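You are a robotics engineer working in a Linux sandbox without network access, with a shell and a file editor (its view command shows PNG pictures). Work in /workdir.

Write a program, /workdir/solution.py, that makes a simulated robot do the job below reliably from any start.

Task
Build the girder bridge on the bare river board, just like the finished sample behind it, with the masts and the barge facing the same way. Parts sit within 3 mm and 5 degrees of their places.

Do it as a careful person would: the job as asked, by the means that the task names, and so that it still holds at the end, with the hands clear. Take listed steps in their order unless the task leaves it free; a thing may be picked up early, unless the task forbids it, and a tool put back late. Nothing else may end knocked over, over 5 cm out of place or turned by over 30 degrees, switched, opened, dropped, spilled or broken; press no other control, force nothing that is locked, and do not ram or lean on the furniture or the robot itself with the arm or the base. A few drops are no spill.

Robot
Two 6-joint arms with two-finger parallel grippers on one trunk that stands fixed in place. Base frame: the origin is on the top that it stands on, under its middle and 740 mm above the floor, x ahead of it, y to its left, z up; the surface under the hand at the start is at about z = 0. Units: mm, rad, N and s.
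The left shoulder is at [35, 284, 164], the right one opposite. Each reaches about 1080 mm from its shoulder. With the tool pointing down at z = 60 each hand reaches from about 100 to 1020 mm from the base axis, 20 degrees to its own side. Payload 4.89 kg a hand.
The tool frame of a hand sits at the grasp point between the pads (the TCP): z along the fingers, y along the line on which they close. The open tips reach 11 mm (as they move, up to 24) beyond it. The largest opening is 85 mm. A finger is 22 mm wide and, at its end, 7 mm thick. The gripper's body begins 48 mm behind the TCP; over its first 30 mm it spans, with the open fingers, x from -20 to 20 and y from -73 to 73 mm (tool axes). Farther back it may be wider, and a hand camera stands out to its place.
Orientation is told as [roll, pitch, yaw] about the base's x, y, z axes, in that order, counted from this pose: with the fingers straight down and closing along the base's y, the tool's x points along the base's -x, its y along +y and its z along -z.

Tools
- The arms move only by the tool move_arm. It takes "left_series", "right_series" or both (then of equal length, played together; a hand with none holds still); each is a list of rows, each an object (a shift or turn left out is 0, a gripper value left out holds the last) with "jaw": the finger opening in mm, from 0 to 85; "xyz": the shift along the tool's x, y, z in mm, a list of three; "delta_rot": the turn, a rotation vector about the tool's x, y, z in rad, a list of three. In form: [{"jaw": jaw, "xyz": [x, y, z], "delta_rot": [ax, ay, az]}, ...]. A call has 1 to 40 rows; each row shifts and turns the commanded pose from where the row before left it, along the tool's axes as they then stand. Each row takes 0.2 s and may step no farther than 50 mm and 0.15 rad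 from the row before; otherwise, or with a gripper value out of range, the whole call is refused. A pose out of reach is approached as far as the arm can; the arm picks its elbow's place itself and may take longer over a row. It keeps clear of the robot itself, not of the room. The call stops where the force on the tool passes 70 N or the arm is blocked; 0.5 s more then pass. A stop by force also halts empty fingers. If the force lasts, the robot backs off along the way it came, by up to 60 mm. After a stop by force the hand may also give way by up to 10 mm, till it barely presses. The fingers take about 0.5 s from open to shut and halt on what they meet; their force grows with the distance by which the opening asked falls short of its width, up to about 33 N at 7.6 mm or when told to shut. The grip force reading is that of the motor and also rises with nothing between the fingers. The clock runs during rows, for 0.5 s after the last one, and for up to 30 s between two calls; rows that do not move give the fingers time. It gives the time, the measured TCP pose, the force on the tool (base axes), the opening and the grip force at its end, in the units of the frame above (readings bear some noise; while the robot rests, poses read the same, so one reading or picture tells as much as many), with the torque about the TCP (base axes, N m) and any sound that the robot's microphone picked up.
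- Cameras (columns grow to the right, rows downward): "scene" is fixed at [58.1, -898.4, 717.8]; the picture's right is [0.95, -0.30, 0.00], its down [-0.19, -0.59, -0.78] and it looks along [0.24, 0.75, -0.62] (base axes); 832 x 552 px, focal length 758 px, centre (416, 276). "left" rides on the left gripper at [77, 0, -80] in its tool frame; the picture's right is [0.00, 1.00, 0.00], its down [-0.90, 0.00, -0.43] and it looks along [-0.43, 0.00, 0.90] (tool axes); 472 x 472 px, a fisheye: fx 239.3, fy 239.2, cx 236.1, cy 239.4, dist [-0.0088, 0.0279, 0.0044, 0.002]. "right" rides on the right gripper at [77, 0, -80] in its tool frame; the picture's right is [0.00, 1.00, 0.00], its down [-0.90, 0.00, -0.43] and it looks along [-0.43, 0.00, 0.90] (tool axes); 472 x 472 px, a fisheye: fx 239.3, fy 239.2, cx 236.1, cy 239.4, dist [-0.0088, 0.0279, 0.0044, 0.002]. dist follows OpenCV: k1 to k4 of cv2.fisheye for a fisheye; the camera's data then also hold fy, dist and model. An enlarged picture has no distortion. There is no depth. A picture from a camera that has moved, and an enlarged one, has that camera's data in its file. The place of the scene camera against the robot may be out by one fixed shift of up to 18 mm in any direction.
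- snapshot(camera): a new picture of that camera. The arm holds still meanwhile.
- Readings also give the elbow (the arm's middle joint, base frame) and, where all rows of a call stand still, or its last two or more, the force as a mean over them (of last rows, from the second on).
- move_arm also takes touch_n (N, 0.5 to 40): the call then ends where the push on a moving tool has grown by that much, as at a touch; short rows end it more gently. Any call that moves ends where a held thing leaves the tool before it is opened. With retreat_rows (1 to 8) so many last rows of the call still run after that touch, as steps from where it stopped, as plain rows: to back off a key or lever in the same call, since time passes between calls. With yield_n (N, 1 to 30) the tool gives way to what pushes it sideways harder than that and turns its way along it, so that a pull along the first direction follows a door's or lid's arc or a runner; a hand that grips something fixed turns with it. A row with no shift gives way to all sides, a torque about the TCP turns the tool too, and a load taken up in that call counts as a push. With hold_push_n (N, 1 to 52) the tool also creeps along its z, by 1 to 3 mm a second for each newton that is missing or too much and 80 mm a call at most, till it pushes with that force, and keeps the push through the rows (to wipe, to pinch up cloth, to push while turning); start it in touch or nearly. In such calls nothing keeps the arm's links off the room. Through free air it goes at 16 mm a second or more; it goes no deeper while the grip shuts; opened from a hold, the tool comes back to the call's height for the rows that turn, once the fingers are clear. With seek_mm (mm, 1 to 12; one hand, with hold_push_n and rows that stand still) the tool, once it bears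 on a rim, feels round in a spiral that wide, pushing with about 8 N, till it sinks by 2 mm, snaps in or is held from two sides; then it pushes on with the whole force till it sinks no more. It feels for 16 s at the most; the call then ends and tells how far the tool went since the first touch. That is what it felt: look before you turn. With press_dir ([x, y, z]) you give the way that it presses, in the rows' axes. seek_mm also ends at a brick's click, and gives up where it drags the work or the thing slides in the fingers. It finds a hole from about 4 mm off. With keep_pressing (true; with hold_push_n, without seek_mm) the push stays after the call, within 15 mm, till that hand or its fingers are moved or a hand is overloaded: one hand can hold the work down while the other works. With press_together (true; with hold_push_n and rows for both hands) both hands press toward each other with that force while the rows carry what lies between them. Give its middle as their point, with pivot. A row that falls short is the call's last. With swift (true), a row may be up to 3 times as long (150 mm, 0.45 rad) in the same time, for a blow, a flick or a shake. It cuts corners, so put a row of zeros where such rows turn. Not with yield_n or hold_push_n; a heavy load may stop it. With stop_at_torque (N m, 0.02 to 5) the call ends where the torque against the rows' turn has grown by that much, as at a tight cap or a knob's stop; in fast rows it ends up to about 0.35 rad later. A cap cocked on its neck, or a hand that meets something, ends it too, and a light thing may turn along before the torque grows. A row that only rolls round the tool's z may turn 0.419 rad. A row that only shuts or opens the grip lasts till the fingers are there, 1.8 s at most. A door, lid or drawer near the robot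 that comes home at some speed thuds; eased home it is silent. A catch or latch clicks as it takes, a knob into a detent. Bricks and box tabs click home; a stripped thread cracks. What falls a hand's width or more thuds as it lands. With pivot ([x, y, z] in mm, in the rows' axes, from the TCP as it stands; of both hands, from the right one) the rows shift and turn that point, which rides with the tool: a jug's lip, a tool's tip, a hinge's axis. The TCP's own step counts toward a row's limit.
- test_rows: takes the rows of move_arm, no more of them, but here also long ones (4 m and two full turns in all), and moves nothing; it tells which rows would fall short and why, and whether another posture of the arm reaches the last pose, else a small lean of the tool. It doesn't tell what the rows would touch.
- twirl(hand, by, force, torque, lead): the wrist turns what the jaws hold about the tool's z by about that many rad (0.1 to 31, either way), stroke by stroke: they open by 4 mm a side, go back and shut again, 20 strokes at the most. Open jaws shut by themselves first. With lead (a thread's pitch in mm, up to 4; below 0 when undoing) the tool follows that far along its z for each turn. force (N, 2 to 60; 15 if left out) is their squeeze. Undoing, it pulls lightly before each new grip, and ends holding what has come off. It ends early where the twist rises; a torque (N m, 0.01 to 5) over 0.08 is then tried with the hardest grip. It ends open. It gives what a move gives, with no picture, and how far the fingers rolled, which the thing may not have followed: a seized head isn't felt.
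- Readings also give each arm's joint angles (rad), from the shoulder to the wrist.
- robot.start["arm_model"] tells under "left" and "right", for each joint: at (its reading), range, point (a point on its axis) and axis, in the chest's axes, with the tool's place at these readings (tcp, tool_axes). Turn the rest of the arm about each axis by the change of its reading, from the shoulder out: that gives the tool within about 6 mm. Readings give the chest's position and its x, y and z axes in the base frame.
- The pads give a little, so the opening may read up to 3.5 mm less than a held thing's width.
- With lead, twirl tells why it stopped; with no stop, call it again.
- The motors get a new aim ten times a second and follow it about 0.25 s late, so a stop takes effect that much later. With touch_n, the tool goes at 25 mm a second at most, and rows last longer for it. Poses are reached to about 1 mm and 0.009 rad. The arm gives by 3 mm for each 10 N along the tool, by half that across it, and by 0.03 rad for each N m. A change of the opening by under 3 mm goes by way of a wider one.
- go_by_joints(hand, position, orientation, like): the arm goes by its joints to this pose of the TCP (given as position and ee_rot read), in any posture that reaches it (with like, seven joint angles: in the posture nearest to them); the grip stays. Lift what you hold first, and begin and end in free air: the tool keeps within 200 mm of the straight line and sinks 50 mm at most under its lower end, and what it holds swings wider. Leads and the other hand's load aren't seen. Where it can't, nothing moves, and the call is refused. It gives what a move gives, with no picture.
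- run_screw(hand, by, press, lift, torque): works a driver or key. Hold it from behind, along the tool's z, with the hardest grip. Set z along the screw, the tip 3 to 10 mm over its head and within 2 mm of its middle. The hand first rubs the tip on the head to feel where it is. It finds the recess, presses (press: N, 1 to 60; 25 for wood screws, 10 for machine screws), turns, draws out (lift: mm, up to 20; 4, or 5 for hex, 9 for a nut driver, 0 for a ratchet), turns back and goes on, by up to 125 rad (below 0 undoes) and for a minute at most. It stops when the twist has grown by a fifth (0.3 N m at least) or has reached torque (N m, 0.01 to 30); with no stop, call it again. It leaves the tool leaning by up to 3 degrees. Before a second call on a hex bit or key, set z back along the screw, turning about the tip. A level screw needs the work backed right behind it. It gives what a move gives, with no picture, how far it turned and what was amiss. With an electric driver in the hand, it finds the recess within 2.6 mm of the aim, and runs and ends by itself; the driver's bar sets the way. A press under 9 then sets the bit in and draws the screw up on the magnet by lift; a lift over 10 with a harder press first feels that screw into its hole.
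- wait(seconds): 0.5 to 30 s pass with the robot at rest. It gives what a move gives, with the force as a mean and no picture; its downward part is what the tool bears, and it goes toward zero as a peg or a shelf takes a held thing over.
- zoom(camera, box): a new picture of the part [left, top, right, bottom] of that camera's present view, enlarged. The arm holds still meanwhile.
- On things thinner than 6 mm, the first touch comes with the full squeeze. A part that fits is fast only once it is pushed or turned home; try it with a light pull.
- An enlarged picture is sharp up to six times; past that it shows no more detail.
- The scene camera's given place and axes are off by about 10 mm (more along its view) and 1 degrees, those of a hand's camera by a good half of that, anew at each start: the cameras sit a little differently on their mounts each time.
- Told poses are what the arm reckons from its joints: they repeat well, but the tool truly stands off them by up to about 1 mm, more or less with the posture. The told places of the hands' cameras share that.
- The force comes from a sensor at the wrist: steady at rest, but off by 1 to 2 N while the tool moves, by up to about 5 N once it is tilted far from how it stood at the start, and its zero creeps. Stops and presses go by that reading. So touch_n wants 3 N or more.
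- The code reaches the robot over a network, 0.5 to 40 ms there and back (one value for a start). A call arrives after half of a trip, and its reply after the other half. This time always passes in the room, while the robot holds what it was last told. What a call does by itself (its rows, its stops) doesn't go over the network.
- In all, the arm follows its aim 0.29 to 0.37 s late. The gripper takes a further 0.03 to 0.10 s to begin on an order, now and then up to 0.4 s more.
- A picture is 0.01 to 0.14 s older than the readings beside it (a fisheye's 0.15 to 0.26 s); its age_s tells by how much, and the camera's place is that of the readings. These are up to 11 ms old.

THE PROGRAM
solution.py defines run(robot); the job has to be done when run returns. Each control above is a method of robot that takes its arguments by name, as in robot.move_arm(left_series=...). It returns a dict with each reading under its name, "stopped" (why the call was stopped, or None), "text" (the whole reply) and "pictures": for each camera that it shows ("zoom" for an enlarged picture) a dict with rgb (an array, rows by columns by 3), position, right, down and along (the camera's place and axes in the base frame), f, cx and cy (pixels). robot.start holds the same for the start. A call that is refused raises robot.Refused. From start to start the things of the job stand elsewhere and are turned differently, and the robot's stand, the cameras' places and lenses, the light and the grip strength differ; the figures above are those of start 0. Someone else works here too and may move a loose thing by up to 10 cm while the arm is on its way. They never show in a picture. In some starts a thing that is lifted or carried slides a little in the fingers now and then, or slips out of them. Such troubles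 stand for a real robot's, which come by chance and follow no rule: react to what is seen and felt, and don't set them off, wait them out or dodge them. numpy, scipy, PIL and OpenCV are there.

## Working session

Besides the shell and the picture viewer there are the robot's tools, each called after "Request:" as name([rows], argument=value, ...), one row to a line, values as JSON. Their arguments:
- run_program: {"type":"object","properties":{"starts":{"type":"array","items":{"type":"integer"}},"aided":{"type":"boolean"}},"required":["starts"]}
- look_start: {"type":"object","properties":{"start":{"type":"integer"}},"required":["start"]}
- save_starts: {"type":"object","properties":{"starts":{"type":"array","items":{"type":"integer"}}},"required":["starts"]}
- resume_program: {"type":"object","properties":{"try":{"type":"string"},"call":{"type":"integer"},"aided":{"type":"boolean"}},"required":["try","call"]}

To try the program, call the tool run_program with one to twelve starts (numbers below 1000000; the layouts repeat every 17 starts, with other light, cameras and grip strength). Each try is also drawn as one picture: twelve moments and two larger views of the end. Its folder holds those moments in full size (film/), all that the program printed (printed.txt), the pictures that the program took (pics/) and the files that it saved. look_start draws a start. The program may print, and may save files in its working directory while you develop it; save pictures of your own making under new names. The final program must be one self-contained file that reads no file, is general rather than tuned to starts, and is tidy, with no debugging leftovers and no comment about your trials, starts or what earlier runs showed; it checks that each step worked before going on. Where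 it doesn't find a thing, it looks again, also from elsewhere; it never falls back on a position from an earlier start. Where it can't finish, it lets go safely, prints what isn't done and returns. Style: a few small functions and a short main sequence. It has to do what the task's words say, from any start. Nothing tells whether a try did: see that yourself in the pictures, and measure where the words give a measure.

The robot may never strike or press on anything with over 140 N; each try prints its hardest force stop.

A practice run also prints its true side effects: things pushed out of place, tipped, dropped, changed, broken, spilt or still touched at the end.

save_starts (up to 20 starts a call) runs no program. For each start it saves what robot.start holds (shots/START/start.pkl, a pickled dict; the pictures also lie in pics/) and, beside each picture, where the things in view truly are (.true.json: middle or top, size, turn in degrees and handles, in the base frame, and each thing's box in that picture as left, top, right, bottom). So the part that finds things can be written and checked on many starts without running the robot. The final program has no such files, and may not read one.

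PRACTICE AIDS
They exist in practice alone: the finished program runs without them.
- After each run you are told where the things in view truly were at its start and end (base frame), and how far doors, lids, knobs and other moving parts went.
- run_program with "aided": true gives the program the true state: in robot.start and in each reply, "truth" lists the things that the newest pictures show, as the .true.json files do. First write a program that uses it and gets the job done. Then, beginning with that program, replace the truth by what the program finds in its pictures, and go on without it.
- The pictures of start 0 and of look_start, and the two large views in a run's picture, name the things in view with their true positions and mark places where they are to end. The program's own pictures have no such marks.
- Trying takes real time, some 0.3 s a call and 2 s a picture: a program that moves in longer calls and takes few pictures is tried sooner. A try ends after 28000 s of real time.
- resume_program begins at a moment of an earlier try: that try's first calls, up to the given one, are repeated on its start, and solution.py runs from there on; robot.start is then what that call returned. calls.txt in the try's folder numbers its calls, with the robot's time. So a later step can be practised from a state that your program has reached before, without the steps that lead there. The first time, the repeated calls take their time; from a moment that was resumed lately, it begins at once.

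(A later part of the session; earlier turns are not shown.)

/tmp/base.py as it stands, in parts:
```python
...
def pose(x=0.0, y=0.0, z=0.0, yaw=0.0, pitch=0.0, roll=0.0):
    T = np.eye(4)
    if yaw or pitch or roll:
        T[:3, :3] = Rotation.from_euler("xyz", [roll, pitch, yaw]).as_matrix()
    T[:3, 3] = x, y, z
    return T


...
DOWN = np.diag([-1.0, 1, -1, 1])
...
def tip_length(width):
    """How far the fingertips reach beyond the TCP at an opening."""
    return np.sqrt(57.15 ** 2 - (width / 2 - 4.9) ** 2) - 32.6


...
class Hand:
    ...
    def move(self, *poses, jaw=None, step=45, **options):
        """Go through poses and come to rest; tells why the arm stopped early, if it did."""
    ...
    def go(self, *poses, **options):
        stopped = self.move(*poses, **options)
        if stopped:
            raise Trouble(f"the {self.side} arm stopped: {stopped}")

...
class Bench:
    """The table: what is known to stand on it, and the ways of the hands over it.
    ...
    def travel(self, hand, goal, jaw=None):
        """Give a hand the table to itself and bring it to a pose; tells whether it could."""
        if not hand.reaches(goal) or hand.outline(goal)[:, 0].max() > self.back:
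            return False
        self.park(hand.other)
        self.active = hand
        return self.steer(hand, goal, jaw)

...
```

```bash
cd /workdir; cat src/p8_job.py src/p9_main.py
```

```text
# ---------------------------------------------------------------- picking up

def look_at(bench, hand, part, tool, count=2):
    """Views of a part from either side of a pose of the tool."""
    offsets = [(0, 60), (0, -60), (50, 0), (-50, 0), (0, 0)]
    views = bench.views(hand, [tool @ pose(*offset) for offset in offsets], corners(part, 25), count)
    return views or bench.views_round(apply(part.T, part.kind.shape.middle), 100, ALL_ROUND, count)


def clasp(grip):
    """From where the hand hovers, close it on the part."""
    hand, part = grip.hand, grip.part
    tool = part.T @ grip.tool
    hand.settle(part.T @ grip.hover)
    hand.go(tool, step=5, touch_n=8)
    hand.settle(tool)
    hand.set_jaw(0)
    note("  grip", dd(inv(tool) @ hand.T), hand.width, hand.force)
    if not -4 < hand.width - grip.width < 2.5:
        hand.set_jaw(grip.opening)
        hand.go(part.T @ grip.hover)
        raise Trouble(f"the fingers missed the {part.kind.name}")
    uncentred = untwist(inv(hand.T) @ tool) * (1, 0, 1, 0, 1, 0)
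    hand.load, hand.held = part, twist(uncentred) @ inv(grip.tool)


def draw_out(bench, hand):
    """Draw the load out from under whatever hangs over it."""
    relief = Relief(bench.bodies(), 1)
    load, gripper = apply(hand.T @ hand.held, hand.load.kind.shape.mids), apply(hand.T, hull(round(hand.width)))
    if relief.rise(load) > 10:
        for shift in np.vstack([ring(0, 0, 2, distance, 16) for distance in range(5, 100, 5)]):
            if relief.rise(load + shift) < 8 and relief.rise(gripper + shift) < 0:
                note("  draw out", shift)
                return hand.go(pose(*(shift + 4 * unit(shift) * (1, 1, 0))) @ hand.T, step=5, touch_n=15)


def pick(bench, grip):
    hand, part = grip.hand, grip.part
    note("pick", part.kind.name, hand.side, show(part.T), "cost", grip.cost, "lean", tilt_of(part.T @ grip.tool @ DOWN))
    views = look_at(bench, hand, part, part.T @ grip.tool)
    T, match = turned_right(part.kind, part.T, views, bench.bodies(part), level=standing(part))
    note("  found", show(T), match)
    if match > GOOD_MATCH:
        if gap(T, part.T)[1] > 0.25:
            bench.loose.remove(part)
            bench.admit(part.kind, T)
            raise Trouble(f"the {part.kind.name} faces another way than it seemed to")
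        part.T = T
        if not bench.travel(hand, part.T @ grip.hover, jaw=grip.opening):
            raise Trouble(f"the {hand.side} hand does not get to the {part.kind.name}")
        view = hand.look(corners(part))
        if remeasure(bench, part, [view], 2) and remeasure(bench, part, [*views, view], 1):
            clasp(grip)
            bench.loose.remove(part)
            return draw_out(bench, hand)
    bench.lose(part)
    raise Trouble(f"the {part.kind.name} is no longer there")


def measure_load(bench, hand, view):
    """Find how the load lies in the fingers; it has to fit clearly better to count as shifted or swung."""
    view, shape, others = replace(view, blocking=view.blocking[:-1]), hand.load.kind.shape, bench.bodies()
    starts = [view.tool @ pose(z=slid) @ hand.held for slid in np.arange(0, hand.clearance - 4, 6)]
    T, match = None, 0
    for shift, swing, lead in ((0.03, 0.004, 0), (0.5, 0.004, 0.03), (0.5, 0.03, 0.06), (7, 0.15, 0.08)):
        play = np.array([shift, 0.4, 3, 0.005, swing, 0.005])
        rough = [fit(shape, start, [view], others, play, view.tool)[0] for start in starts]
        option, its_match = best_of(fit(shape, start, [view], others, play / 3, view.tool) for start in rough)
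        note("  load", dd(inv(view.tool) @ option @ inv(hand.held)), its_match)
        if its_match >= match + lead:
            T, match = option, its_match
    if match < GOOD_MATCH:
        raise Trouble(f"the {hand.load.kind.name} is not as it should be in the hand")
    hand.held = inv(view.tool) @ T


# ---------------------------------------------------------------- setting down

HOVER, LAST_STRETCH = 19, 11


def carry(bench, hand, goal):
    """Bring the load to just above a goal, allowing for how it has slid on the way."""
    if not bench.travel(hand, pose(z=hand.clearance + 8) @ goal @ inv(hand.held)):
        raise Trouble(f"the {hand.side} hand does not get there with the {hand.load.kind.name}")
    measure_load(bench, hand, hand.look(corners(Part(hand.load.kind, hand.T @ hand.held), 20)))
    hand.go(pose(z=HOVER) @ goal @ inv(hand.held), step=10)


def height_over(hand, goal):
    return (hand.T @ hand.held - goal)[2, 3]


def lower(hand, goal):
    """Let the load down gently on a goal, till it meets something."""
    hand.settle(pose(z=LAST_STRETCH) @ goal @ inv(hand.held))
    note("  settled", dd(inv(goal) @ hand.T @ hand.held), hand.force)
    stopped = hand.move(pose(z=-LAST_STRETCH - 7) @ hand.T, step=1, touch_n=8)
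    note("  down", dd(inv(goal) @ hand.T @ hand.held), hand.force, bool(stopped))
    if not stopped or not hand.holding:
        raise Trouble(f"the {hand.load.kind.name} has left the fingers or meets nothing")


def release(hand):
    """Let go of the load and draw the fingers back from it."""
    grip = grip_of(hand)
    hand.set_jaw(min(grip.opening, WIDE_OPEN))
    hand.load = None
    hand.go(hand.T @ hand.held @ grip.hover, step=15)


def free_spot(bench, grip):
    """A pose on the bare table for the load, from which it can go on to one of its places, or None."""
    hand, part = grip.hand, grip.part
    here, reliefs, roomy = hand.T @ hand.held, clearances(bench)[:1], Relief(bench.bodies(), 30)
    goal = next(bench.board.T @ place.seat for place in bench.places if place.kind is part.kind and place.T is None)

    def effort(T):
        distance, angle = gap(hand.T, T @ grip.tool)
        return distance + 40 * angle + gap(T, goal)[0] / 2

    poses = [pose(*spot, yaw) for spot in bench.spots(40) for yaw in np.arange(12) * np.pi / 6
             if np.linalg.norm((spot - here[:3, 3])[:2]) > 70]
    free = (T for T in sorted(poses, key=effort) if roomy.rise(apply(T, part.kind.shape.mids)) < 1
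            and hindrance(bench, reliefs, grip, T) < np.inf)
    free = list(itertools.islice(free, 200))
    return next((T for T in free[::8] if direct_grip(bench, [Part(part.kind, T)], goal)), free[0] if free else None)


def meetings(bench, held, taken):
    """Poses of a part in the air at which two hands can both hold it, over the barest places first."""
    relief, shape = Relief(bench.bodies(), 70), held.part.kind.shape
    giving, taking = held.tool[:3, 2], taken.tool[:3, 2]
    turn = Rotation.align_vectors([(0, taken.hand.outward, 0), (0, 0, -1)],
                                  unit(np.array([giving - taking, giving + taking - taken.tool[:3, 0] / 20])))[0]
    for spot in sorted(bench.spots(70), key=lambda spot: relief.rise(spot[None]) + abs(spot[1]) / 5 + 20 * bench.whim()):
        for pitch, yaw in itertools.product((0, 0.7, -0.7), (0, 0.5, -0.5)):
            T = pose(*spot, yaw, pitch) @ twist(np.r_[0, 0, 0, turn.as_rotvec()]) @ pose(*-shape.middle)
            cloud = np.vstack([held.cloud(T), taken.cloud(T), apply(T, shape.mids)])
            T[2, 3] += relief.headroom(cloud)
            if cloud[:, 0].max() < bench.back and all(
                    grip.hand.reaches(T @ grip.hover @ pose(z=on)) for grip in (held, taken) for on in both(50)):
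                yield T
                break


def hand_over(bench, giver):
    """Pass the load to the other hand, which takes it with a grip from above; gives that hand."""
    held, taker, part = grip_of(giver), giver.other, giver.load
    for taken in itertools.islice(takeovers(held), 4):
        for T in itertools.islice(meetings(bench, held, taken), 3):
            note("  meeting", show(T), taken.cost)
            if bench.travel(giver, T @ held.tool) and bench.steer(taker, T @ taken.hover @ pose(z=-40), taken.opening):
                measure_load(bench, giver, giver.look(corners(Part(part.kind, T), 20)))
                part.T = giver.T @ giver.held
                view, others = taker.look(corners(part)), [(fingers(round(giver.width)), giver.T)]
                T, match = fit(part.kind.shape, part.T, [view], others, np.repeat([0.7, 0.01], 3))
                note("  offered", dd(inv(part.T) @ T), match)
                part.T = T if match > GOOD_MATCH else part.T
                clasp(taken)
                release(giver)
                giver.go(giver.T @ pose(z=-50))
                return taker
    raise Trouble(f"the {part.kind.name} cannot be passed to the other hand")


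def set_aside(bench, hand):
    """Stand the load on a free spot of the table."""
    if not can_stand(grip_of(hand)):
        hand = hand_over(bench, hand)
    part, goal = hand.load, free_spot(bench, grip_of(hand))
    if goal is None:
        raise Trouble(f"there is no room for the {part.kind.name}")
    note("  aside", show(goal))
    carry(bench, hand, goal)
    lower(hand, goal)
    part.T = goal
    bench.loose.append(part)
    release(hand)
    if not remeasure(bench, part, look_at(bench, hand, part, hand.T), 3):
        bench.lose(part)
        raise Trouble(f"the {part.kind.name} does not stand where it was put")


def move_aside(bench, part):
    """Stand a part on a free spot; if it is hemmed in, one of its neighbours goes first."""
    neighbours = sorted(bench.loose, key=lambda other: gap(other.T, part.T)[0])[:4]
    grip = next(filter(None, (any_grip(bench, other) for other in neighbours)), None)
    if grip is None:
        raise Trouble(f"the fingers do not get at the {part.kind.name}")
    pick(bench, grip)
    set_aside(bench, grip.hand)


# ---------------------------------------------------------------- building

def measure_site(bench, place, views):
    """Measure the parts that carry a place; gives the pose that their pegs ask for."""
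    measure_bridge(bench, views)
    for support in place.supports:
        remeasure(bench, support, views, 0.7)
    holes = np.array([(x, y, 0.0) for x, y in place.kind.holes])
    T = place.supports[0].T @ inv(place.supports[0].seat) @ place.seat
    misses = []
    for hole in apply(place.seat, holes):
        under = min(place.supports, key=lambda support: np.linalg.norm(support.seat[:3, 3] - hole))
        misses.append(apply(inv(T) @ under.T @ inv(under.seat), hole))
    misses = misses - holes
    return T @ pose(*misses.mean(0), np.cross(holes, misses)[:, 2].sum() / ((holes ** 2).sum() + 1))


def best_turn(bench, grip, goal):
    """Of the turns that leave a part as it is, the one with which it is best set down at a goal."""
    reliefs = clearances(bench, grip.part)
    return min((pose(yaw=yaw) for yaw in grip.part.kind.yaws), key=lambda turn: hindrance(
        bench, reliefs, grip, goal @ turn) + gap(grip.part.T, goal @ turn)[1] / 2)


def check_way(bench, hand, start, end):
    """Make sure that the loose parts between two poses stand where they were."""
    count = int(gap(start, end)[0] / 280) + 1
    views = []
    for share in (np.arange(count) + 0.5) / count:
        aim = (start + share * (end - start))[:3, 3] * (1, 1, 0)
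        vantages = [hand.facing(aim, 450, yaw_of(hand.T @ DOWN) * turned, 0.3) for turned in (1, 0)]
        views += bench.views(hand, vantages, around(aim, 190), 1)
    check(bench, bench.loose, views)
    if bench.lost:
        raise Trouble(f"a {bench.lost[0].kind.name} has been moved")


def put(bench, hand, place, turn, views):
    """Bring the load over its pegs and down onto them."""
    goal = measure_site(bench, place, views)
    carry(bench, hand, goal @ turn)
    for _ in range(3):
        view = hand.look(corners(Part(place.kind, goal), 15))
        measure_load(bench, hand, view)
        goal = measure_site(bench, place, [*views, view])
        lower(hand, goal @ turn)
        if height_over(hand, goal) > 2:
            hand.feel_in()
            note("  felt", dd(inv(goal @ turn) @ hand.T @ hand.held), hand.force)
        if height_over(hand, goal) < 2:
            place.T = goal
            return release(hand)
        hand.go(pose(z=HOVER - height_over(hand, goal)) @ hand.T, step=10)
    raise Trouble(f"the {place.kind.name} does not go onto its pegs")


def build(bench, place):
    """Fill a place, or else bring a part for it to where it can be taken."""
    goal, parts = bench.board.T @ place.seat, [part for part in bench.loose if part.kind is place.kind]
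    grip = direct_grip(bench, parts, goal)
    if grip is None:
        return move_aside(bench, parts[bench.setbacks % len(parts)])
    hand, turn = grip.hand, best_turn(bench, grip, goal)
    views = look_at(bench, hand, Part(place.kind, goal), goal @ turn @ grip.tool)
    check_way(bench, hand, goal, grip.part.T)
    pick(bench, grip)
    put(bench, hand, place, turn, views)
    seen = remeasure(bench, place, look_at(bench, hand, place, hand.T, 1), 2)
    note("  placed", dd(inv(bench.board.T @ place.seat) @ place.T))
    if not seen or not bench.seated(place, place.T):
        bench.lose(place)
        raise Trouble(f"the {place.kind.name} does not sit in its place")


# ---------------------------------------------------------------- the job

MOST_STEPS, MOST_SETBACKS = 60, 16


def lay_down(bench, hand):
    """Lower the load as it is held, over the bare table if there is room, and let go."""
    relief, here = Relief(bench.bodies(), 20), (hand.T @ hand.held)[:3, 3]
    grounded = [pose(*(spot - here)[:2], -hand.outline(hand.T)[:, 2].min()) @ hand.T
                for spot in sorted(bench.spots(40), key=lambda spot: np.linalg.norm(spot - here))]
    with contextlib.suppress(Trouble):
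        any(relief.rise(hand.outline(T)) < 1 and bench.travel(hand, pose(z=50) @ T) for T in grounded)
    hand.move(pose(z=-hand.outline(hand.T)[:, 2].min() - 5) @ hand.T, step=4, touch_n=6)
    bench.lost.append(Part(hand.load.kind, hand.T @ hand.held))
    release(hand)


def free_hands(bench):
    """Leave both hands empty, open and clear of everything."""
    for hand in bench.hands:
        hand.refresh()
    if all(hand.holding for hand in bench.hands):
        release(bench.active)
    for hand in sorted(bench.hands, key=lambda hand: hand.holding):
        if hand.holding:
            with contextlib.suppress(Trouble):
                set_aside(bench, hand)
    for hand in bench.hands:
        if hand.holding:
            lay_down(bench, hand)
        elif hand.load:
            bench.lost.append(Part(hand.load.kind, hand.T @ hand.held))
            hand.load = None
        hand.go(pose(z=max(bench.above(hand, [hand.T]) - hand.T[2, 3], 0)) @ hand.T, step=20)
        hand.set_jaw(WIDE_OPEN)


def advance(bench):
    """Do the next thing that can be done; tells whether nothing is left."""
    gather(bench)
    checkpoint(bench)
    strays = [part for part in bench.loose if not standing(part)]
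    ready = [place for place in bench.places if place.T is None and all(
        support.T is not None for support in place.supports) and any(part.kind is place.kind for part in bench.loose)]
    if strays:
        move_aside(bench, strays[bench.setbacks % len(strays)])
    elif ready:
        build(bench, ready[0])
    else:
        inspect(bench)
    return not (strays or ready or bench.lost)


def run(robot):
    bench = Bench(robot)
    surveyed, shaken = False, False
    surveyed = bool(_RESUME)
    for _ in range(MOST_STEPS):
        try:
            if shaken:
                free_hands(bench)
            if not surveyed:
                survey(bench)
            elif shaken:
                inspect(bench)
            surveyed, shaken = True, False
            if advance(bench):
                break
        except (Trouble, robot.Refused) as trouble:
            print(f"Setback: {trouble}.")
            note("TROUBLE", trouble)
            bench.setbacks, shaken = bench.setbacks + 1, True
            if bench.setbacks > MOST_SETBACKS:
                break
    with contextlib.suppress(Trouble, robot.Refused):
        free_hands(bench)
        for hand in bench.hands:
            bench.park(hand)
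    undone = [place.kind.name for place in bench.places if place.T is None]
    print(f"Not in place: {', '.join(undone)}." if undone else "The bridge is built.")
```

```bash
cd /workdir; cat dev/build.sh dev/hooks.py dev/drops.py dev/env.py; cat /tmp/ed.py /tmp/v.py /tmp/h2.py /tmp/a.py; ls runs runs/017*
```

```text
#!/bin/bash
# build.sh [extra files] : development build
cd /workdir
cat src/p*.py dev/hooks.py "$@" > solution.py
python -c "import ast;ast.parse(open('solution.py').read())" && wc -l solution.py


# ---- dev hooks
import pickle as _pk, time as _tm, sys as _sys, base64 as _b64
np.set_printoptions(suppress=True, precision=2, linewidth=200)
_LOG, _EV, _CALLS, _CK, _T0 = [], [], [0], {}, _tm.time()
_KINDS = {k.name: k for k in (PIER, BARGE, ABUTMENT, DECK, BRACE, MAST, GIRDER, BOARD, SAMPLE)}
def note(*a):
    with open('log.txt', 'a') as f:
        print(f'[c{_CALLS[0]} v{len(_LOG)} {_tm.time() - _T0:.0f}s]', *[round(float(x), 2) if isinstance(x, (float, np.floating)) else x for x in a], file=f)
def show(T):
    return f"({T[0,3]:.1f},{T[1,3]:.1f},{T[2,3]:.1f},{np.degrees(yaw_of(T)):.1f}" + (f" up {T[2,:3].round(2)})" if T[2,2] < .999 else ")")
def dd(T):
    return untwist(T) * [1, 1, 1, 57.3, 57.3, 57.3]
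class _Proxy:
    def __init__(self, robot): self._r, self.start, self.Refused = robot, robot.start, robot.Refused
    def __getattr__(self, name):
        def call(**kw):
            _CALLS[0] += 1
            reply = getattr(self._r, name)(**kw)
            text = reply.get('text', '')
            if name == 'test_rows' and 'fall short' in text: note('  >> test', text[:400].replace('\n', ' '))
            elif name != 'test_rows' and name != 'zoom':
                if 'seek_mm' in kw: note('  >> seek', text[:500].replace('\n', ' '))
                for line in text.split('\n'):
                    if any(w in line.lower() for w in ('sound', 'thud', 'click')) or (reply.get('stopped') and reply['stopped'] in line and 'as much as was asked' not in line):
                        note('  >>', line[:260], reply.get('time_s'))
            return reply
        return call
_B = [None]
def _known():
    b = _B[0]
    return [(p.kind.name, p.T) for p in [b.board, b.sample, *b.places, *b.loose] if p.T is not None]
_look = Hand.look
def _logged_look(self, points):
    v = _look(self, points)
    who = [_sys._getframe(i).f_code.co_name for i in (1, 2)]
    _LOG.append(dict(side=self.side, f=v.f, centre=v.centre, tool=v.tool, width=self.width, mount=self.mount.copy(), known=[(k, T) for k, T in _known()], who=who[1] if who[0] == 'views' else who[0],
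                     past=[(self.load.kind.name, v.blocking[-1][1])] if self.load else []))
    _pk.dump(_LOG, open('views.pkl', 'wb'))
    return v
Hand.look = _logged_look
_init = Bench.__init__
_RESUME = None
def _bench_init(self, robot):
    robot = _Proxy(robot)
    if _RESUME:
        S = _pk.loads(_b64.b64decode(_RESUME)); now = robot._r.wait(seconds=0.5); _CALLS[0] = S['call'] + 1
        for side in S['start']['pictures']: S['start']['pictures'][side]['rgb'] = np.zeros((472, 1))
        robot.start = S['start']
    _init(self, robot); _B[0] = self
    if _RESUME:
        for h, m in zip(self.hands, S['mounts']): h.mount = m; h.read(now)
        self.board.T, self.sample.T, self.back, self.active = S['board'], S['sample'], S['back'], self.hands[S['active']]
        for p, (T, seat) in zip(self.places, S['places']): p.T, p.seat = T, seat
        self.loose = [Part(_KINDS[n], T) for n, T in S['loose']]
Bench.__init__ = _bench_init
def checkpoint(b):
    st = {k: v for k, v in b.hands[0].robot.start.items() if k not in ('pictures', 'text', 'truth')}
    st['pictures'] = {s: {k: v for k, v in b.hands[0].robot.start['pictures'][s].items() if k != 'rgb'} for s in ('left', 'right')}
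    _CK[_CALLS[0]] = _pk.dumps(dict(call=_CALLS[0], start=st, mounts=[h.mount for h in b.hands], board=b.board.T, sample=b.sample.T, back=b.back, active=b.hands.index(b.active),
        places=[(p.T, p.seat) for p in b.places], loose=[(p.kind.name, p.T) for p in b.loose]))
    _pk.dump(_CK, open('checkpoints.pkl', 'wb'))
    note('checkpoint')

# ---- dev: forced drops
import zlib as _zl
_X = dict(mode=None, left=5)
MOST_SETBACKS, _LIMIT = 7, 3300
_run = run
class _Over(BaseException): pass
def run(robot):
    _X['rng'] = rng = np.random.default_rng(_zl.crc32(robot.start['pictures']['left']['rgb'].tobytes()))
    _X['mode'] = _MODES[int(rng.integers(len(_MODES)))]
    _X['kinds'] = [_KINDS[n] for n in rng.choice(['girder', 'girder', 'girder', 'mast', 'mast', 'barge', 'brace', 'deck', 'pier', 'abutment'], 5, replace=False)]
    note('MODE', _X['mode'], [k.name for k in _X['kinds']]); print('MODE', _X['mode'])
    try: _run(robot)
    except _Over: print('dev time limit')
_move = Hand.move
def _dropping_move(self, *poses, jaw=None, step=45, **options):
    if _tm.time() - _T0 > _LIMIT: raise _Over()
    rng, names = _X['rng'], [_sys._getframe(i).f_code.co_name for i in range(1, 6)]
    if _X['mode'] == 'drop' and self.load and step == 16 and names[-2:] == ['carry', 'put'] and _X['left'] and rng.random() < {'pier': .15, 'abutment': .15, 'deck': .3}.get(self.load.kind.name, .45):
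        _X['left'] -= 1
        rows = self.rows(poses, step); n = max(int(len(rows) - rng.uniform(1, 14)), 2)
        rows = rows[:n + 3] + [{"xyz": [0, 0, 0]}] * 2; rows[n] = {**rows[n], 'jaw': min(self.width + 16, 85.)}
        for first in range(0, len(rows), 40):
            self.read(self.robot.move_arm(**{self.side + "_series": rows[first:first + 40]}))
        note('FORCED DROP', self.load.kind.name, show(self.T @ self.held))
        self.set_jaw(0); _B[0].setbacks -= 1
        return 'forced drop'
    return _move(self, *poses, jaw=jaw, step=step, **options)
Hand.move = _dropping_move
_advance = advance
def advance(bench):
    if _X['mode'] != 'tip': return _advance(bench)
    gather(bench)
    if any(not standing(p) for p in bench.loose): return _advance(bench)
    checkpoint(bench)
    if not _X['kinds']: return True
    rng, kind = _X['rng'], _X['kinds'].pop()
    parts = [p for p in bench.loose if p.kind is kind]
    grip = parts and any_grip(bench, parts[rng.integers(len(parts))])
    if not grip: return False
    pick(bench, grip); hand = grip.hand
    relief = Relief(bench.bodies(), 60); spots = [s for s in bench.spots(30) if relief.rise(s[None]) < 1]
    for _ in range(3000):
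        T = pose(*spots[rng.integers(len(spots))], rng.uniform(-3.2, 3.2), rng.uniform(1.0, 1.9 if kind in (BRACE, DECK, BARGE) else 1.3)) @ pose(yaw=rng.uniform(-3.2, 3.2)) @ pose(*-kind.shape.middle) @ grip.tool
        cloud = hand.outline(T); T[2, 3] += Relief.rise(relief, cloud) + 12
        if apply(T @ hand.held, kind.shape.mids)[:, 2].min() < 75 and hand.reaches(T) and bench.travel(hand, T): break
    note('FORCED TIP', kind.name, show(hand.T @ hand.held))
    hand.set_jaw(85); hand.go(hand.T @ pose(z=-50), step=10); hand.set_jaw(0); bench.setbacks -= 1
    raise Trouble('forced tip')
# offline helpers: load source parts, recorded views, truth
import sys,glob,pickle,json,time,re,os
sys.path.insert(0,'/workdir/dev')
from mont import mont
for _f in sorted(glob.glob('/workdir/src/p*.py')): exec(compile(open(_f).read(),_f,'exec'))
np.set_printoptions(suppress=True,precision=2,linewidth=200)
class H: pass
def note(*a): print(*a)
BYNAME={k.name:k for k in (PIER,BARGE,ABUTMENT,DECK,BRACE,MAST,GIRDER,BOARD,SAMPLE)}
def show(T):
    return f"({T[0,3]:.1f},{T[1,3]:.1f},{T[2,3]:.1f},{np.degrees(yaw_of(T)):.1f}" + (f" up {T[2,:3].round(2)})" if T[2,2] < .999 else ")")
def dd(T): return untwist(T) * [1, 1, 1, 57.3, 57.3, 57.3]
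class LazyView(View):
    def __getattribute__(self,n):
        x=object.__getattribute__(self,n)
        if n=='rgb' and isinstance(x,str): x=self.rgb=cv2.imread(x)[...,::-1].astype(np.float32)
        return x
def fake_hand(side):
    h=Hand.__new__(Hand);h.side=side;h.outward=1 if side=='left' else -1;h.base=np.array([60,420.*h.outward,164]);return h
def arm_of(side,T):
    h=fake_hand(side);h.T=T;d=h.links(T)[-1]-h.base;L=np.linalg.norm(d);hd=h.heading((T@WRIST)[:3,3]);u=pose(yaw=hd)[:3,0]
    e=np.arctan2(d[2],d@u)+np.arccos(np.clip((425**2+L*L-392**2)/(2*425*L),-1,1));h.elbow=h.base+425*(np.cos(e)*u+[0,0,np.sin(e)])
    return h.upper_arm()
def load(run,final=True):
    L=pickle.load(open(f'/workdir/runs/{run}/views.pkl','rb'));F=sorted(glob.glob(f'/workdir/runs/{run}/pics/*_zoom.png'),key=lambda f:int(os.path.basename(f).split('_')[0]))
    assert len(F)==len(L),(len(F),len(L))
    hands={};V=[]
    for l,f in zip(L,F):
        if l['side'] not in hands:
            h=hands[l['side']]=H();h.side=l['side'];h.mount=l['mount'];h.first=l['mount'].copy()
            h.lens={'rgb':cv2.imread(f'/workdir/runs/{run}/pics/000_{h.side}.png')[...,::-1]}
            if 'wood_colour' in globals(): h.wood=wood_colour(h.lens['rgb'])
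        h=hands[l['side']]
        if final: h.mount=l['mount']
        v=LazyView(f,l['f'],l['centre'],h,l['tool'],[(fingers(round(l['width'])),l['tool']),arm_of(l['side'],l['tool'])]+[(BYNAME[n].shape,T) for n,T in l.get('past',[])]);v.who=l['who'];v.file=f;v.log=l;V.append(v)
    return V,hands
NAMES={'stone pier':PIER,'red barge':BARGE,'stone abutment':ABUTMENT,'track deck':DECK,'green top brace':BRACE,'catenary mast':MAST,'green side girder':GIRDER,'river board':BOARD}
BOARDS={2:(329,0),5:(329,0),6:(329,-500),10:(329,100),12:(329,0),14:(229,0)}
def truth(start):
    s=start%17;T={}
    for c in ['scene','left','right']:
        for t in json.load(open(f'/workdir/shots/{s}/pics/000_{c}.true.json'))['things']:
            if t['name'] in NAMES: T[t['name'],tuple(t['centre'])]=t
    out=[]
    for (n,c),t in sorted(T.items()):
        k=NAMES[n];out.append(Part(k,pose(c[0],c[1],0,np.radians(t['yaw']))@pose(*-k.shape.middle[:2])))
    if s==7: out.append(Part(GIRDER,pose(159,-269,0,np.radians(-73))@pose(*-GIRDER.shape.middle[:2])))
    if not any(p.kind is BOARD for p in out): out.append(Part(BOARD,pose(*BOARDS[s],0,-np.pi/2)))
    return out
def draw(v,bodies,k=2,others=()):
    im=cv2.resize(v.rgb[...,::-1].astype(np.uint8),None,fx=k,fy=k,interpolation=cv2.INTER_CUBIC)
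    for i,(S,T) in enumerate(bodies):
        e=visible_edges(S,T,v,[b for j,b in enumerate(bodies) if j!=i]+list(others))
        for a,b in zip(v.project(apply(T,S.mids[e]-S.spans[e]*.3)),v.project(apply(T,S.mids[e]+S.spans[e]*.3))):
            cv2.line(im,tuple(((a*k+(k-1)/2)*16).astype(int)),tuple(((b*k+(k-1)/2)*16).astype(int)),(255,0,255),1,cv2.LINE_AA,4)
    return im
def sub(f,a,b,n=1):
    f='/workdir/'+f
    s=open(f).read(); assert s.count(a)>=1,(f,a); assert n==0 or s.count(a)==n,(f,a,s.count(a)); open(f,'w').write(s.replace(a,b))
def between(f,a,b,new):
    f='/workdir/'+f
    s=open(f).read(); i=s.index(a); j=s.index(b,i+1) if b else len(s); open(f,'w').write(s[:i]+new+s[j:])
import sys
exec(open('/workdir/dev/env.py').read())
run=sys.argv[1];V,hands=load(run)
ims=[]
for i in map(int,sys.argv[2:]):
    v=V[i];kn=[(BYNAME[n].shape,T) for n,T in v.log['known']]
    im=draw(v,kn,k=1);im=cv2.resize(im,(600,int(600*im.shape[0]/im.shape[1])));cv2.putText(im,f'{i} {v.who}',(5,20),0,.6,(0,0,255),2);ims.append(im)
H=max(i.shape[0] for i in ims);ims=[cv2.copyMakeBorder(i,0,H-i.shape[0],0,0,0) for i in ims]
while len(ims)%3: ims.append(ims[0]*0)
cv2.imwrite('/tmp/v.png',np.vstack([np.hstack(ims[i:i+3]) for i in range(0,len(ims),3)]))
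import sys
exec(open('/workdir/dev/env.py').read())
ims=[]
for a in sys.argv[1:]:
    run,ids=a.split(':');V,hands=load(run)
    for i in map(int,ids.split(',')):
        v=V[i];h=v.hues;g=cv2.GaussianBlur(v.rgb[...,1],(0,0),1.5);w=(h==0)*(g/100)**3
        small=lambda a:cv2.resize(cv2.GaussianBlur(cv2.resize(a.astype(np.float32),(32,32),interpolation=cv2.INTER_AREA),(0,0),3),g.shape[::-1])
        ref=small(w*g)/(small(w)+1e-6);r=g/ref
        o=np.zeros((*g.shape,3),np.uint8);o[h==0]=(120,200,240);o[(h==0)&(r<.7)]=(0,255,255);o[(h==0)&(r<.6)]=(0,160,0);o[(h==0)&(r<.5)]=(255,0,0);o[h==1]=(255,0,255)
        ims+=[cv2.resize(v.rgb[...,::-1].astype(np.uint8),(300,300)),cv2.resize(o,(300,300),interpolation=cv2.INTER_NEAREST)]
mont(ims,'/tmp/v.png',6)
import sys; sys.path.insert(0,'/workdir/dev')
from env import *
class B: pass
for run in sys.argv[1:]:
  V,h=load(run)
  for i,v in enumerate(V):
    if v.who in('put','set_aside') and v.log['past']:
        n,T=v.log['past'][0]
        hand=H();hand.load=Part(BYNAME[n]);hand.held=inv(v.tool)@T;hand.width=v.log['width'];hand.clearance=Hand.clearance.fget(hand)
        b=B();b.bodies=lambda:[(BYNAME[k].shape,T) for k,T in v.log['known']]
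        out=[];import env;env.note=lambda *a:out.append(f"{a[1]} {a[2]:.2f}")
        t=time.time();h0=hand.held
        try: measure_load(b,hand,v); r=dd(hand.held@inv(h0))[[0,2,4]]
        except Trouble as e: r='FAIL'
        print(run[4:],i,n,round(hand.clearance),r,'|',' '.join(out),f'{time.time()-t:.1f}s',flush=True)
runs:
002_start1
003_start0
004_start0
005_start0
006_start0
007_start0
008_start0
008_start6
009_start19
009_start23
009_start24
009_start25
009_start27
009_start31
010_start0
011_start0
012_start0
013_start0
013_start1
013_start2
013_start3
013_start4
013_start5
014_start4
015_start0
016_start0
016_start3
016_start4
016_start40
016_start41
016_start42
016_start43
016_start5
017_start44
017_start45
017_start46
017_start47
017_start48
017_start49
017_start50
017_start51
017_start52
017_start53
017_start54
017_start55

runs/017_start44:
calls.txt
checkpoints.pkl
film
film.png
log.txt
pics
printed.txt
solution.py
views.pkl

runs/017_start45:
calls.txt
checkpoints.pkl
film
film.png
log.txt
pics
printed.txt
solution.py
views.pkl

runs/017_start46:
calls.txt
checkpoints.pkl
film
film.png
log.txt
pics
printed.txt
solution.py
views.pkl

runs/017_start47:
calls.txt
checkpoints.pkl
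film
film.png
log.txt
pics
printed.txt
solution.py
views.pkl

runs/017_start48:
calls.txt
checkpoints.pkl
film
film.png
log.txt
pics
printed.txt
solution.py
views.pkl

runs/017_start49:
calls.txt
checkpoints.pkl
film
film.png
log.txt
pics
printed.txt
solution.py
views.pkl

runs/017_start50:
calls.txt
checkpoints.pkl
film
film.png
log.txt
pics
printed.txt
solution.py
views.pkl

runs/017_start51:
calls.txt
checkpoints.pkl
film
film.png
log.txt
pics
printed.txt
solution.py
views.pkl

runs/017_start52:
calls.txt
checkpoints.pkl
film
film.png
log.txt
pics
printed.txt
solution.py
views.pkl

runs/017_start53:
calls.txt
checkpoints.pkl
film
film.png
log.txt
pics
printed.txt
solution.py
views.pkl

runs/017_start54:
calls.txt
checkpoints.pkl
film
film.png
log.txt
pics
printed.txt
solution.py
views.pkl

runs/017_start55:
calls.txt
checkpoints.pkl
film
film.png
log.txt
pics
printed.txt
solution.py
views.pkl
```

View /workdir/start0/pics/000_scene.png

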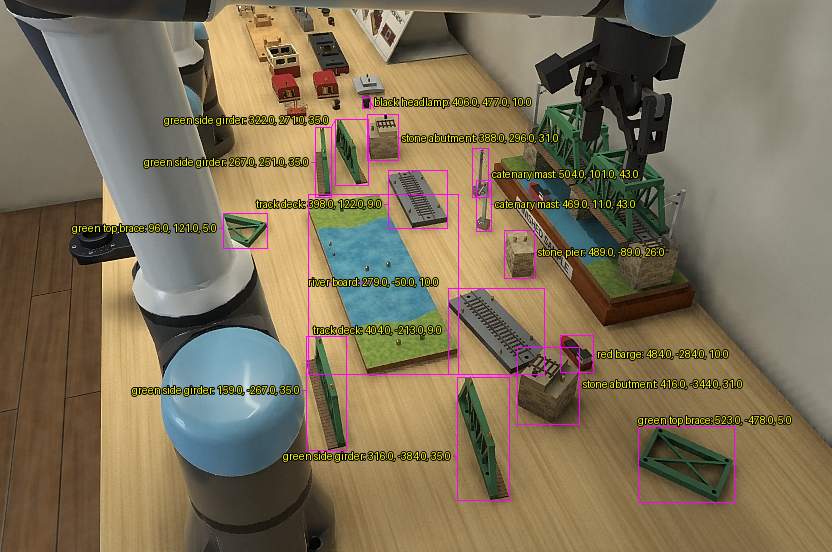

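```bash
cd /workdir; cat src/p1_geom.py src/p2_kit.py src/p3_fit.py src/p3b_find.py src/p3c_fallen.py src/p4_hand.py src/p5_bench.py > /tmp/base.py
cat > /tmp/t.py <<'EOF'

def note(*a): print(*a)
def run(robot):
    b = Bench(robot)
    b.board.T = pose(279, -50, 0, -np.pi/2); b.back = 640
    left, right = b.hands
    def drag(hand, x, y, ztop, yaw, shift, force, step):
        T = pose(x, y, ztop + tip_length(0), yaw) @ DOWN
        b.travel(hand, pose(z=130) @ T, jaw=0)
        hand.go(pose(z=12) @ T, step=20)
        s = hand.move(pose(z=-5) @ T, step=2, touch_n=4)
        print('touch', s, hand.T[:3, 3] - T[:3, 3], hand.force)
        s = hand.move(pose(*shift) @ hand.T, step=step, hold_push_n=force)
        print('drag', s, hand.T[:3, 3] - T[:3, 3], hand.force)
        hand.go(pose(z=15) @ hand.T, step=5)
        hand.go(pose(z=130) @ hand.T, step=30)
    drag(right, 523, -478, 8, np.radians(129), (-30, 0, 0), 5, 5)     # brace crossing
    drag(right, 404, -213, 12.6, np.radians(-78), (20, 20, 0), 5, 5)   # deck rails
    drag(right, 484.2, -285.6, 11.7, np.radians(96), (25, 0, 0), 5, 5)   # barge
    drag(left, 398, 122, 12.6, np.radians(0), (30, 0, 0), 3, 5)
    drag(left, 96 + 24.5 * np.sin(np.radians(37)), 121 + 24.5 * np.cos(np.radians(37)), 9, np.radians(-37), (20, 25, 0), 3, 5)
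EOF
cat /tmp/base.py /tmp/t.py > solution.py
```

```text
(no output)
```

Request:
run_program(starts=[0])

```text
start 0: the program ran to its end; ended at 127 s after 46 calls; force stops 0; side effects: none; picture: runs/018_start0/film.png
truly, at the start (base frame, mm): stone pier middle [489.0, -89.0, 26.0], turned 169.0 degrees; red barge middle [484.0, -284.0, 10.0], turned 96.0 degrees; stone abutment middle [416.0, -344.0, 31.0], turned 125.0 degrees; track deck middle [404.0, -213.0, 9.0], turned -78.0 degrees; green top brace middle [523.0, -478.0, 5.0], turned 129.0 degrees; catenary mast middle [469.0, 11.0, 43.0], turned -46.0 degrees; green side girder middle [159.0, -267.0, 35.0], turned -91.0 degrees; green side girder middle [316.0, -384.0, 35.0], turned 84.0 degrees; stone abutment middle [388.0, 296.0, 31.0], turned -8.0 degrees; track deck middle [398.0, 122.0, 9.0], turned -91.0 degrees; green top brace middle [96.0, 121.0, 5.0], turned -37.0 degrees; catenary mast middle [504.0, 101.0, 43.0], turned 1.0 degrees; green side girder middle [267.0, 251.0, 35.0], turned -99.0 degrees; green side girder middle [322.0, 271.0, 35.0], turned 91.0 degrees; river board middle [279.0, -50.0, 10.0], turned -90.0 degrees; black headlamp middle [406.0, 477.0, 10.0], turned 160.0 degrees
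truly, at the end (base frame, mm): stone pier middle [489.0, -89.0, 26.0], turned 169.0 degrees; red barge middle [505.0, -284.0, 10.0], turned 96.0 degrees; stone abutment middle [416.0, -344.0, 31.0], turned 125.0 degrees; track deck middle [424.0, -193.0, 9.0], turned -76.0 degrees; green top brace middle [503.0, -479.0, 5.0], turned 130.0 degrees; catenary mast middle [469.0, 11.0, 43.0], turned -46.0 degrees; green side girder middle [159.0, -267.0, 35.0], turned -91.0 degrees; green side girder middle [316.0, -384.0, 35.0], turned 84.0 degrees; stone abutment middle [388.0, 296.0, 31.0], turned -8.0 degrees; track deck middle [424.0, 122.0, 9.0], turned -91.0 degrees; green top brace middle [115.0, 145.0, 5.0], turned -37.0 degrees; catenary mast middle [504.0, 101.0, 43.0], turned 1.0 degrees; green side girder middle [267.0, 251.0, 35.0], turned -99.0 degrees; green side girder middle [322.0, 271.0, 35.0], turned 91.0 degrees; river board middle [279.0, -50.0, 10.0], turned -90.0 degrees; roof pantograph middle [265.0, 485.0, 13.0], turned -10.0 degrees
touch stopped in row 9 (right hand): the force on the tool changed by as much as was asked; the commanded pose now lies on the row's line, as far along as the tool got [ 0.2         0.4        -0.23955128] [-0.8  0.2  0.9]
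drag None [-29.7          0.2         -0.23955128] [0.8 0.  5.7]
touch stopped in row 10 (right hand): the force on the tool changed by as much as was asked; the commanded pose now lies on the row's line, as far along as the tool got [ 0.1         0.7        -3.03955128] [0.3 0.5 0.3]
drag None [20.5        20.8        -3.13955128] [-1.4 -1.6  5.8]
touch stopped in row 9 (right hand): the force on the tool changed by as much as was asked; the commanded pose now lies on the row's line, as far along as the tool got [-0.3        -0.1         0.16044872] [0.4 0.4 0.8]
drag None [25.7        -0.1        -0.13955128] [-1.7  1.3  5. ]
touch stopped in row 9 (left hand): the force on the tool changed by as much as was asked; the commanded pose now lies on the row's line, as far along as the tool got [ 0.6        -0.3        -0.53955128] [-0.1  0.1  1. ]
drag None [30.2         0.1        -0.83955128] [-1.1  0.6  3.2]
touch stopped in row 9 (left hand): the force on the tool changed by as much as was asked; the commanded pose now lies on the row's line, as far along as the tool got [ 0.65553193 -0.16657    -0.63955128] [-0.3  0.   0.8]
drag None [20.15553193 25.23343    -0.83955128] [-0.6 -0.7  3.3]
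```

```bash
cd /workdir; cp /tmp/harness017.py solution.py; grep -h "pick " runs/01[67]*/log.txt | grep " up " | sed 's/.*pick //' | sort | awk '{print}' | cut -c1-110 | uniq | head -90
```

```text
abutment left (135.6,332.4,28.0,57.1 up [0.   1.   0.01]) cost 3.97 lean 0.87
abutment right (-57.7,47.5,159.6,113.4 up [ 0.25 -0.28 -0.93]) cost 1.54 lean 0.26
abutment right (135.6,-233.7,27.9,-148.2 up [ 0. -1. -0.]) cost 4.7 lean 1.05
abutment right (178.2,-859.6,54.2,-159.1 up [ 0.01 -0.01 -1.  ]) cost 0.06 lean 0.02
abutment right (341.3,-265.9,19.7,-91.4 up [-0.29 -0.    0.96]) cost 0.47 lean 0.12
barge left (228.2,74.3,20.9,-105.8 up [ 0.01 -0.   -1.  ]) cost 4.54 lean 0.01
barge left (294.0,90.0,21.8,10.5 up [ 0.02 -0.04 -1.  ]) cost 7.69 lean 0.05
barge left (357.9,75.5,21.5,-127.3 up [-0.01 -0.   -1.  ]) cost 4.78 lean 0.01
barge left (358.1,75.5,21.8,-127.4 up [-0.  0. -1.]) cost 4.71 lean 0.18
barge left (362.2,102.6,17.5,-37.6 up [-0.26  0.1  -0.96]) cost 6.79 lean 0.45
barge left (365.4,101.9,8.8,142.8 up [-0.26 -0.11  0.96]) cost 6.15 lean 0.29
barge left (367.6,-34.2,15.8,-60.9 up [-0.23 -0.06 -0.97]) cost 1.33 lean 0.08
barge right (195.0,58.8,21.2,-84.6 up [-0.01 -0.   -1.  ]) cost 4.79 lean 0.01
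barge right (248.2,13.7,21.7,-89.0 up [ 0.01  0.02 -1.  ]) cost 5.33 lean 0.02
barge right (248.3,13.7,21.4,-88.9 up [ 0.01 -0.   -1.  ]) cost 5.55 lean 0.01
barge right (248.3,13.8,21.5,-88.9 up [ 0.01  0.   -1.  ]) cost 6.28 lean 0.01
barge right (248.6,14.2,21.3,-88.8 up [-0.01 -0.01 -1.  ]) cost 4.79 lean 0.01
barge right (248.9,14.3,21.7,-88.9 up [-0.   -0.03 -1.  ]) cost 4.86 lean 0.03
barge right (336.7,-23.4,8.5,-15.9 up [-0.   -1.    0.01]) cost 3.2 lean 0.17
barge right (372.7,-125.8,15.2,120.0 up [-0.23  0.01 -0.97]) cost 2.17 lean 0.29
barge right (401.5,43.6,7.7,137.7 up [0.23 0.18 0.96]) cost 5.95 lean 0.24
barge right (402.5,42.1,7.5,130.0 up [0.19 0.26 0.95]) cost 5.87 lean 0.22
barge right (493.3,-34.8,16.2,121.1 up [-0.24  0.06 -0.97]) cost 2.17 lean 0.29
barge right (527.1,-124.7,16.3,60.8 up [-0.23  0.03 -0.97]) cost 1.48 lean 0.12
deck left (286.8,129.3,6.6,115.0 up [0.04 0.12 0.99]) cost 4.02 lean 0.13
deck left (288.0,129.6,16.7,-65.0 up [ 0.04 -0.13 -0.99]) cost 4.05 lean 0.14
deck left (490.4,-81.1,17.6,-60.0 up [-0.  0. -1.]) cost 1.25 lean 0.0
deck left (529.9,280.6,16.7,90.2 up [-0. -0. -1.]) cost 0.01 lean 0.0
deck right (396.2,70.3,9.8,-89.9 up [-0.   -0.32  0.95]) cost 4.82 lean 0.33
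deck right (398.5,72.4,9.4,-90.0 up [ 0.   -0.3   0.95]) cost 4.74 lean 0.31
deck right (399.4,70.9,19.8,89.9 up [ 0.    0.33 -0.94]) cost 6.11 lean 0.34
deck right (401.7,72.1,19.5,90.0 up [ 0.    0.31 -0.95]) cost 4.75 lean 0.31
deck right (402.1,32.4,12.5,-89.2 up [ 0.   -0.05  1.  ]) cost 2.7 lean 0.05
deck right (407.2,-84.8,8.0,89.9 up [-0.    0.26  0.97]) cost 4.04 lean 0.26
deck right (407.2,-85.5,7.3,89.9 up [-0.    0.25  0.97]) cost 4.01 lean 0.25
deck right (409.7,-84.9,17.6,-90.1 up [-0.   -0.26 -0.97]) cost 4.55 lean 0.26
deck right (411.3,-193.4,16.8,120.2 up [-0. -0. -1.]) cost 1.01 lean 0.0
deck right (426.7,-99.2,25.3,90.3 up [ 0.   -0.13 -0.99]) cost 5.02 lean 0.13
deck right (428.3,-99.0,14.8,-89.6 up [0.   0.12 0.99]) cost 7.1 lean 0.21
girder left (284.8,268.0,4.9,64.0 up [ 0.   -1.   -0.02]) cost 4.84 lean 0.02
girder left (290.1,95.0,23.3,-90.6 up [ 0.16 -0.    0.99]) cost 2.65 lean 0.16
girder left (296.8,276.5,4.9,64.3 up [-0.   -1.   -0.02]) cost 3.59 lean 0.02
pier left (160.0,-164.8,14.0,-9.0 up [ 1.   -0.01 -0.01]) cost 3.37 lean 0.53
pier left (160.0,-164.9,14.2,-9.1 up [ 1.   -0.01 -0.01]) cost 2.12 lean 0.53
pier left (160.1,-164.6,14.1,-8.9 up [ 1.   -0.01 -0.01]) cost 3.63 lean 0.53
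pier left (160.1,-164.7,13.9,-9.0 up [ 1.   -0.01 -0.01]) cost 3.62 lean 0.53
pier left (160.1,-165.0,14.1,-8.9 up [ 1. -0.  0.]) cost 2.09 lean 0.52
pier left (160.2,-164.8,13.8,-9.1 up [ 1.   -0.01  0.01]) cost 2.06 lean 0.52
pier left (160.2,-164.8,13.9,-9.0 up [ 1.   -0.01 -0.01]) cost 3.38 lean 0.53
pier left (160.2,-164.8,14.0,-9.1 up [ 1.   -0.01 -0.01]) cost 3.62 lean 0.53
pier left (209.4,-53.8,56.0,-1.6 up [ 0.08 -0.17 -0.98]) cost 0.8 lean 0.08
pier left (209.9,-54.0,51.7,179.7 up [ 0.  0. -1.]) cost 0.02 lean 0.01
pier left (214.2,-107.7,51.6,-0.4 up [ 0.    0.15 -0.99]) cost 0.62 lean 0.15
pier left (330.6,-12.4,55.8,-88.8 up [-0. -0. -1.]) cost 0.02 lean 0.0
pier left (410.0,24.0,13.6,137.3 up [ 0.97 -0.    0.25]) cost 4.0 lean 0.62
pier left (465.0,40.5,27.8,-93.6 up [-0.  1. -0.]) cost 3.29 lean 0.7
pier left (519.4,71.0,13.9,4.6 up [ 1.  0. -0.]) cost 3.61 lean 0.53
pier right (203.7,27.3,56.0,-179.0 up [ 0.07 -0.18 -0.98]) cost 0.83 lean 0.21
pier right (204.2,28.6,56.7,-0.0 up [ 0.04 -0.19 -0.98]) cost 0.8 lean 0.2
pier right (458.0,-57.7,26.7,-75.8 up [-1.   -0.01 -0.  ]) cost 3.5 lean 0.88
pier right (463.7,-396.4,27.9,85.3 up [ 0.  1. -0.]) cost 1.19 lean 0.17
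pier right (499.0,-276.6,50.1,150.3 up [ 0.    0.29 -0.96]) cost 0.73 lean 0.06
pier right (501.3,-192.1,14.2,177.6 up [1. 0. 0.]) cost 0.02 lean 0.0
pier right (531.4,-208.5,7.9,152.4 up [-0.    0.28  0.96]) cost 1.15 lean 0.29
pier right (92.3,153.2,44.1,86.1 up [-0.08  0.   -1.  ]) cost 0.31 lean 0.08
```

```bash
cd /workdir; for r in runs/009* runs/013* runs/016* runs/017*; do [ -f $r/log.txt ] && grep -n -A14 ">>.*left the tool" $r/log.txt | grep -E "left the tool|locate|lost" | cut -c1-200 | sed "s|^|${r#runs/} |" ; done | head -70
```

```text
016_start0 178:[c479 v119 1178s]   >> stopped in row 21 (right hand): the held thing left the tool; the commanded pose is now the measured one 782.5
016_start0 179-[c479 v119 1178s] TROUBLE the right arm stopped: stopped in row 21 (right hand): the held thing left the tool; the commanded pose is now the measured one
016_start0 238:[c642 v157 1547s]   >> stopped in row 20 (right hand): the held thing left the tool; the commanded pose is now the measured one 1085.5
016_start0 239-[c642 v157 1547s] TROUBLE the right arm stopped: stopped in row 20 (right hand): the held thing left the tool; the commanded pose is now the measured one
016_start0 251-[c692 v171 1671s]   locate brace (448.9,-348.7,0.4,115.2) 0.93 [0.73 0.72 0.72 0.65 0.42 0.26 0.25 0.24] [0.93 0.76 0.79 0.93 0.44 0.34 0.3  0.31]
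016_start3 151:[c403 v104 992s]   >> stopped in row 10 (right hand): the held thing left the tool; the commanded pose is now the measured one 651.4
016_start3 152-[c403 v104 992s] TROUBLE the right arm stopped: stopped in row 10 (right hand): the held thing left the tool; the commanded pose is now the measured one
016_start3 165-[c453 v118 1101s]   locate girder (336.9,-296.0,-0.6,95.2) 0.85 [0.67 0.58 0.44 0.35 0.34 0.31 0.3  0.3 ] [0.85 0.56 0.52 0.51 0.38 0.43 0.46 0.36]
017_start45 115:[c303 v82 791s]   >> stopped in row 37 (right hand): the held thing left the tool; the commanded pose is now the measured one 516.9
017_start45 116-[c303 v82 791s] TROUBLE the right arm stopped: stopped in row 37 (right hand): the held thing left the tool; the commanded pose is now the measured one
017_start45 172:[c469 v127 1225s]   >> stopped in row 40 (left hand): the held thing left the tool; the commanded pose is now the measured one 860.1
017_start45 173-[c469 v127 1225s] TROUBLE the left arm stopped: stopped in row 40 (left hand): the held thing left the tool; the commanded pose is now the measured one
017_start45 543:[c1373 v330 3164s]   >> stopped in row 7 (left hand): the held thing left the tool; the commanded pose is now the measured one 2439.4
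017_start45 544-[c1373 v330 3164s] TROUBLE the left arm stopped: stopped in row 7 (left hand): the held thing left the tool; the commanded pose is now the measured one
017_start47 62:[c222 v62 630s]   >> stopped in row 30 (right hand): the held thing left the tool; the commanded pose is now the measured one 384.8
017_start47 63-[c222 v62 630s] TROUBLE the right arm stopped: stopped in row 30 (right hand): the held thing left the tool; the commanded pose is now the measured one
017_start47 76-[c274 v76 778s]   locate abutment (335.6,-259.1,115.1,89.0 up [ 0.02  0.01 -1.  ]) 0.39 (341.3,-265.9,19.7,-91.4 up [-0.29 -0.    0.96]) 0.89 (343.7,-254.5,34.2,89.7 up [ 0.91 -0.07  0.41]) 0.52 (3
017_start49 105:[c438 v110 1268s]   >> stopped in row 9 (left hand): the held thing left the tool; the commanded pose is now the measured one 844.3
017_start49 106-[c438 v110 1268s] TROUBLE the left arm stopped: stopped in row 9 (left hand): the held thing left the tool; the commanded pose is now the measured one
017_start49 119-[c487 v124 1418s]   locate girder (302.0,261.0,89.7,-139.5 up [ 0.03 -1.    0.07]) 0.33 (284.8,268.0,4.9,64.0 up [ 0.   -1.   -0.02]) 0.85
017_start49 194:[c707 v169 2041s]   >> stopped in row 8 (left hand): the held thing left the tool; the commanded pose is now the measured one 1478.3
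017_start49 195-[c707 v169 2041s] TROUBLE the left arm stopped: stopped in row 8 (left hand): the held thing left the tool; the commanded pose is now the measured one
017_start50 131:[c346 v91 954s]   >> stopped in row 12 (right hand): the held thing left the tool; the commanded pose is now the measured one 590.0
017_start50 132-[c346 v91 954s] TROUBLE the right arm stopped: stopped in row 12 (right hand): the held thing left the tool; the commanded pose is now the measured one
017_start50 145-[c397 v105 1072s]   locate deck (390.9,-64.4,91.7,-90.2 up [ 0.01 -0.02 -1.  ]) 0.48 (429.0,-60.6,-0.1,89.7) 0.94 (429.0,-60.6,-0.1,89.7) 0.94 (429.0,-60.6,-0.1,-90.3) 0.94 (429.0,-60.6,-0.1,-90.3
017_start50 159:[c423 v111 1136s]   >> stopped in row 40 (right hand): the held thing left the tool; the commanded pose is now the measured one 737.0
017_start50 160-[c423 v111 1136s] TROUBLE the right arm stopped: stopped in row 40 (right hand): the held thing left the tool; the commanded pose is now the measured one
017_start50 171-[c455 v119 1201s]   lost deck (429.0,-60.6,0.0,89.7)
017_start50 405:[c947 v228 2244s]   >> stopped in row 12 (right hand): the held thing left the tool; the commanded pose is now the measured one 1604.4
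017_start50 406-[c947 v228 2244s] TROUBLE the right arm stopped: stopped in row 12 (right hand): the held thing left the tool; the commanded pose is now the measured one
017_start53 324:[c929 v244 2259s]   >> stopped in row 8 (right hand): the held thing left the tool; the commanded pose is now the measured one 1687.7
017_start53 325-[c929 v244 2259s] TROUBLE the right arm stopped: stopped in row 8 (right hand): the held thing left the tool; the commanded pose is now the measured one
017_start53 337-[c981 v258 2399s]   locate deck (403.6,64.5,80.5,89.5 up [ 0.01  0.28 -0.96]) 0.42 (396.2,70.3,9.8,-90.0 up [-0.   -0.32  0.95]) 0.91 (396.2,70.3,9.8,90.0 up [0.   0.32 0.95]) 0.91 (396.2,70.3,9.8
```

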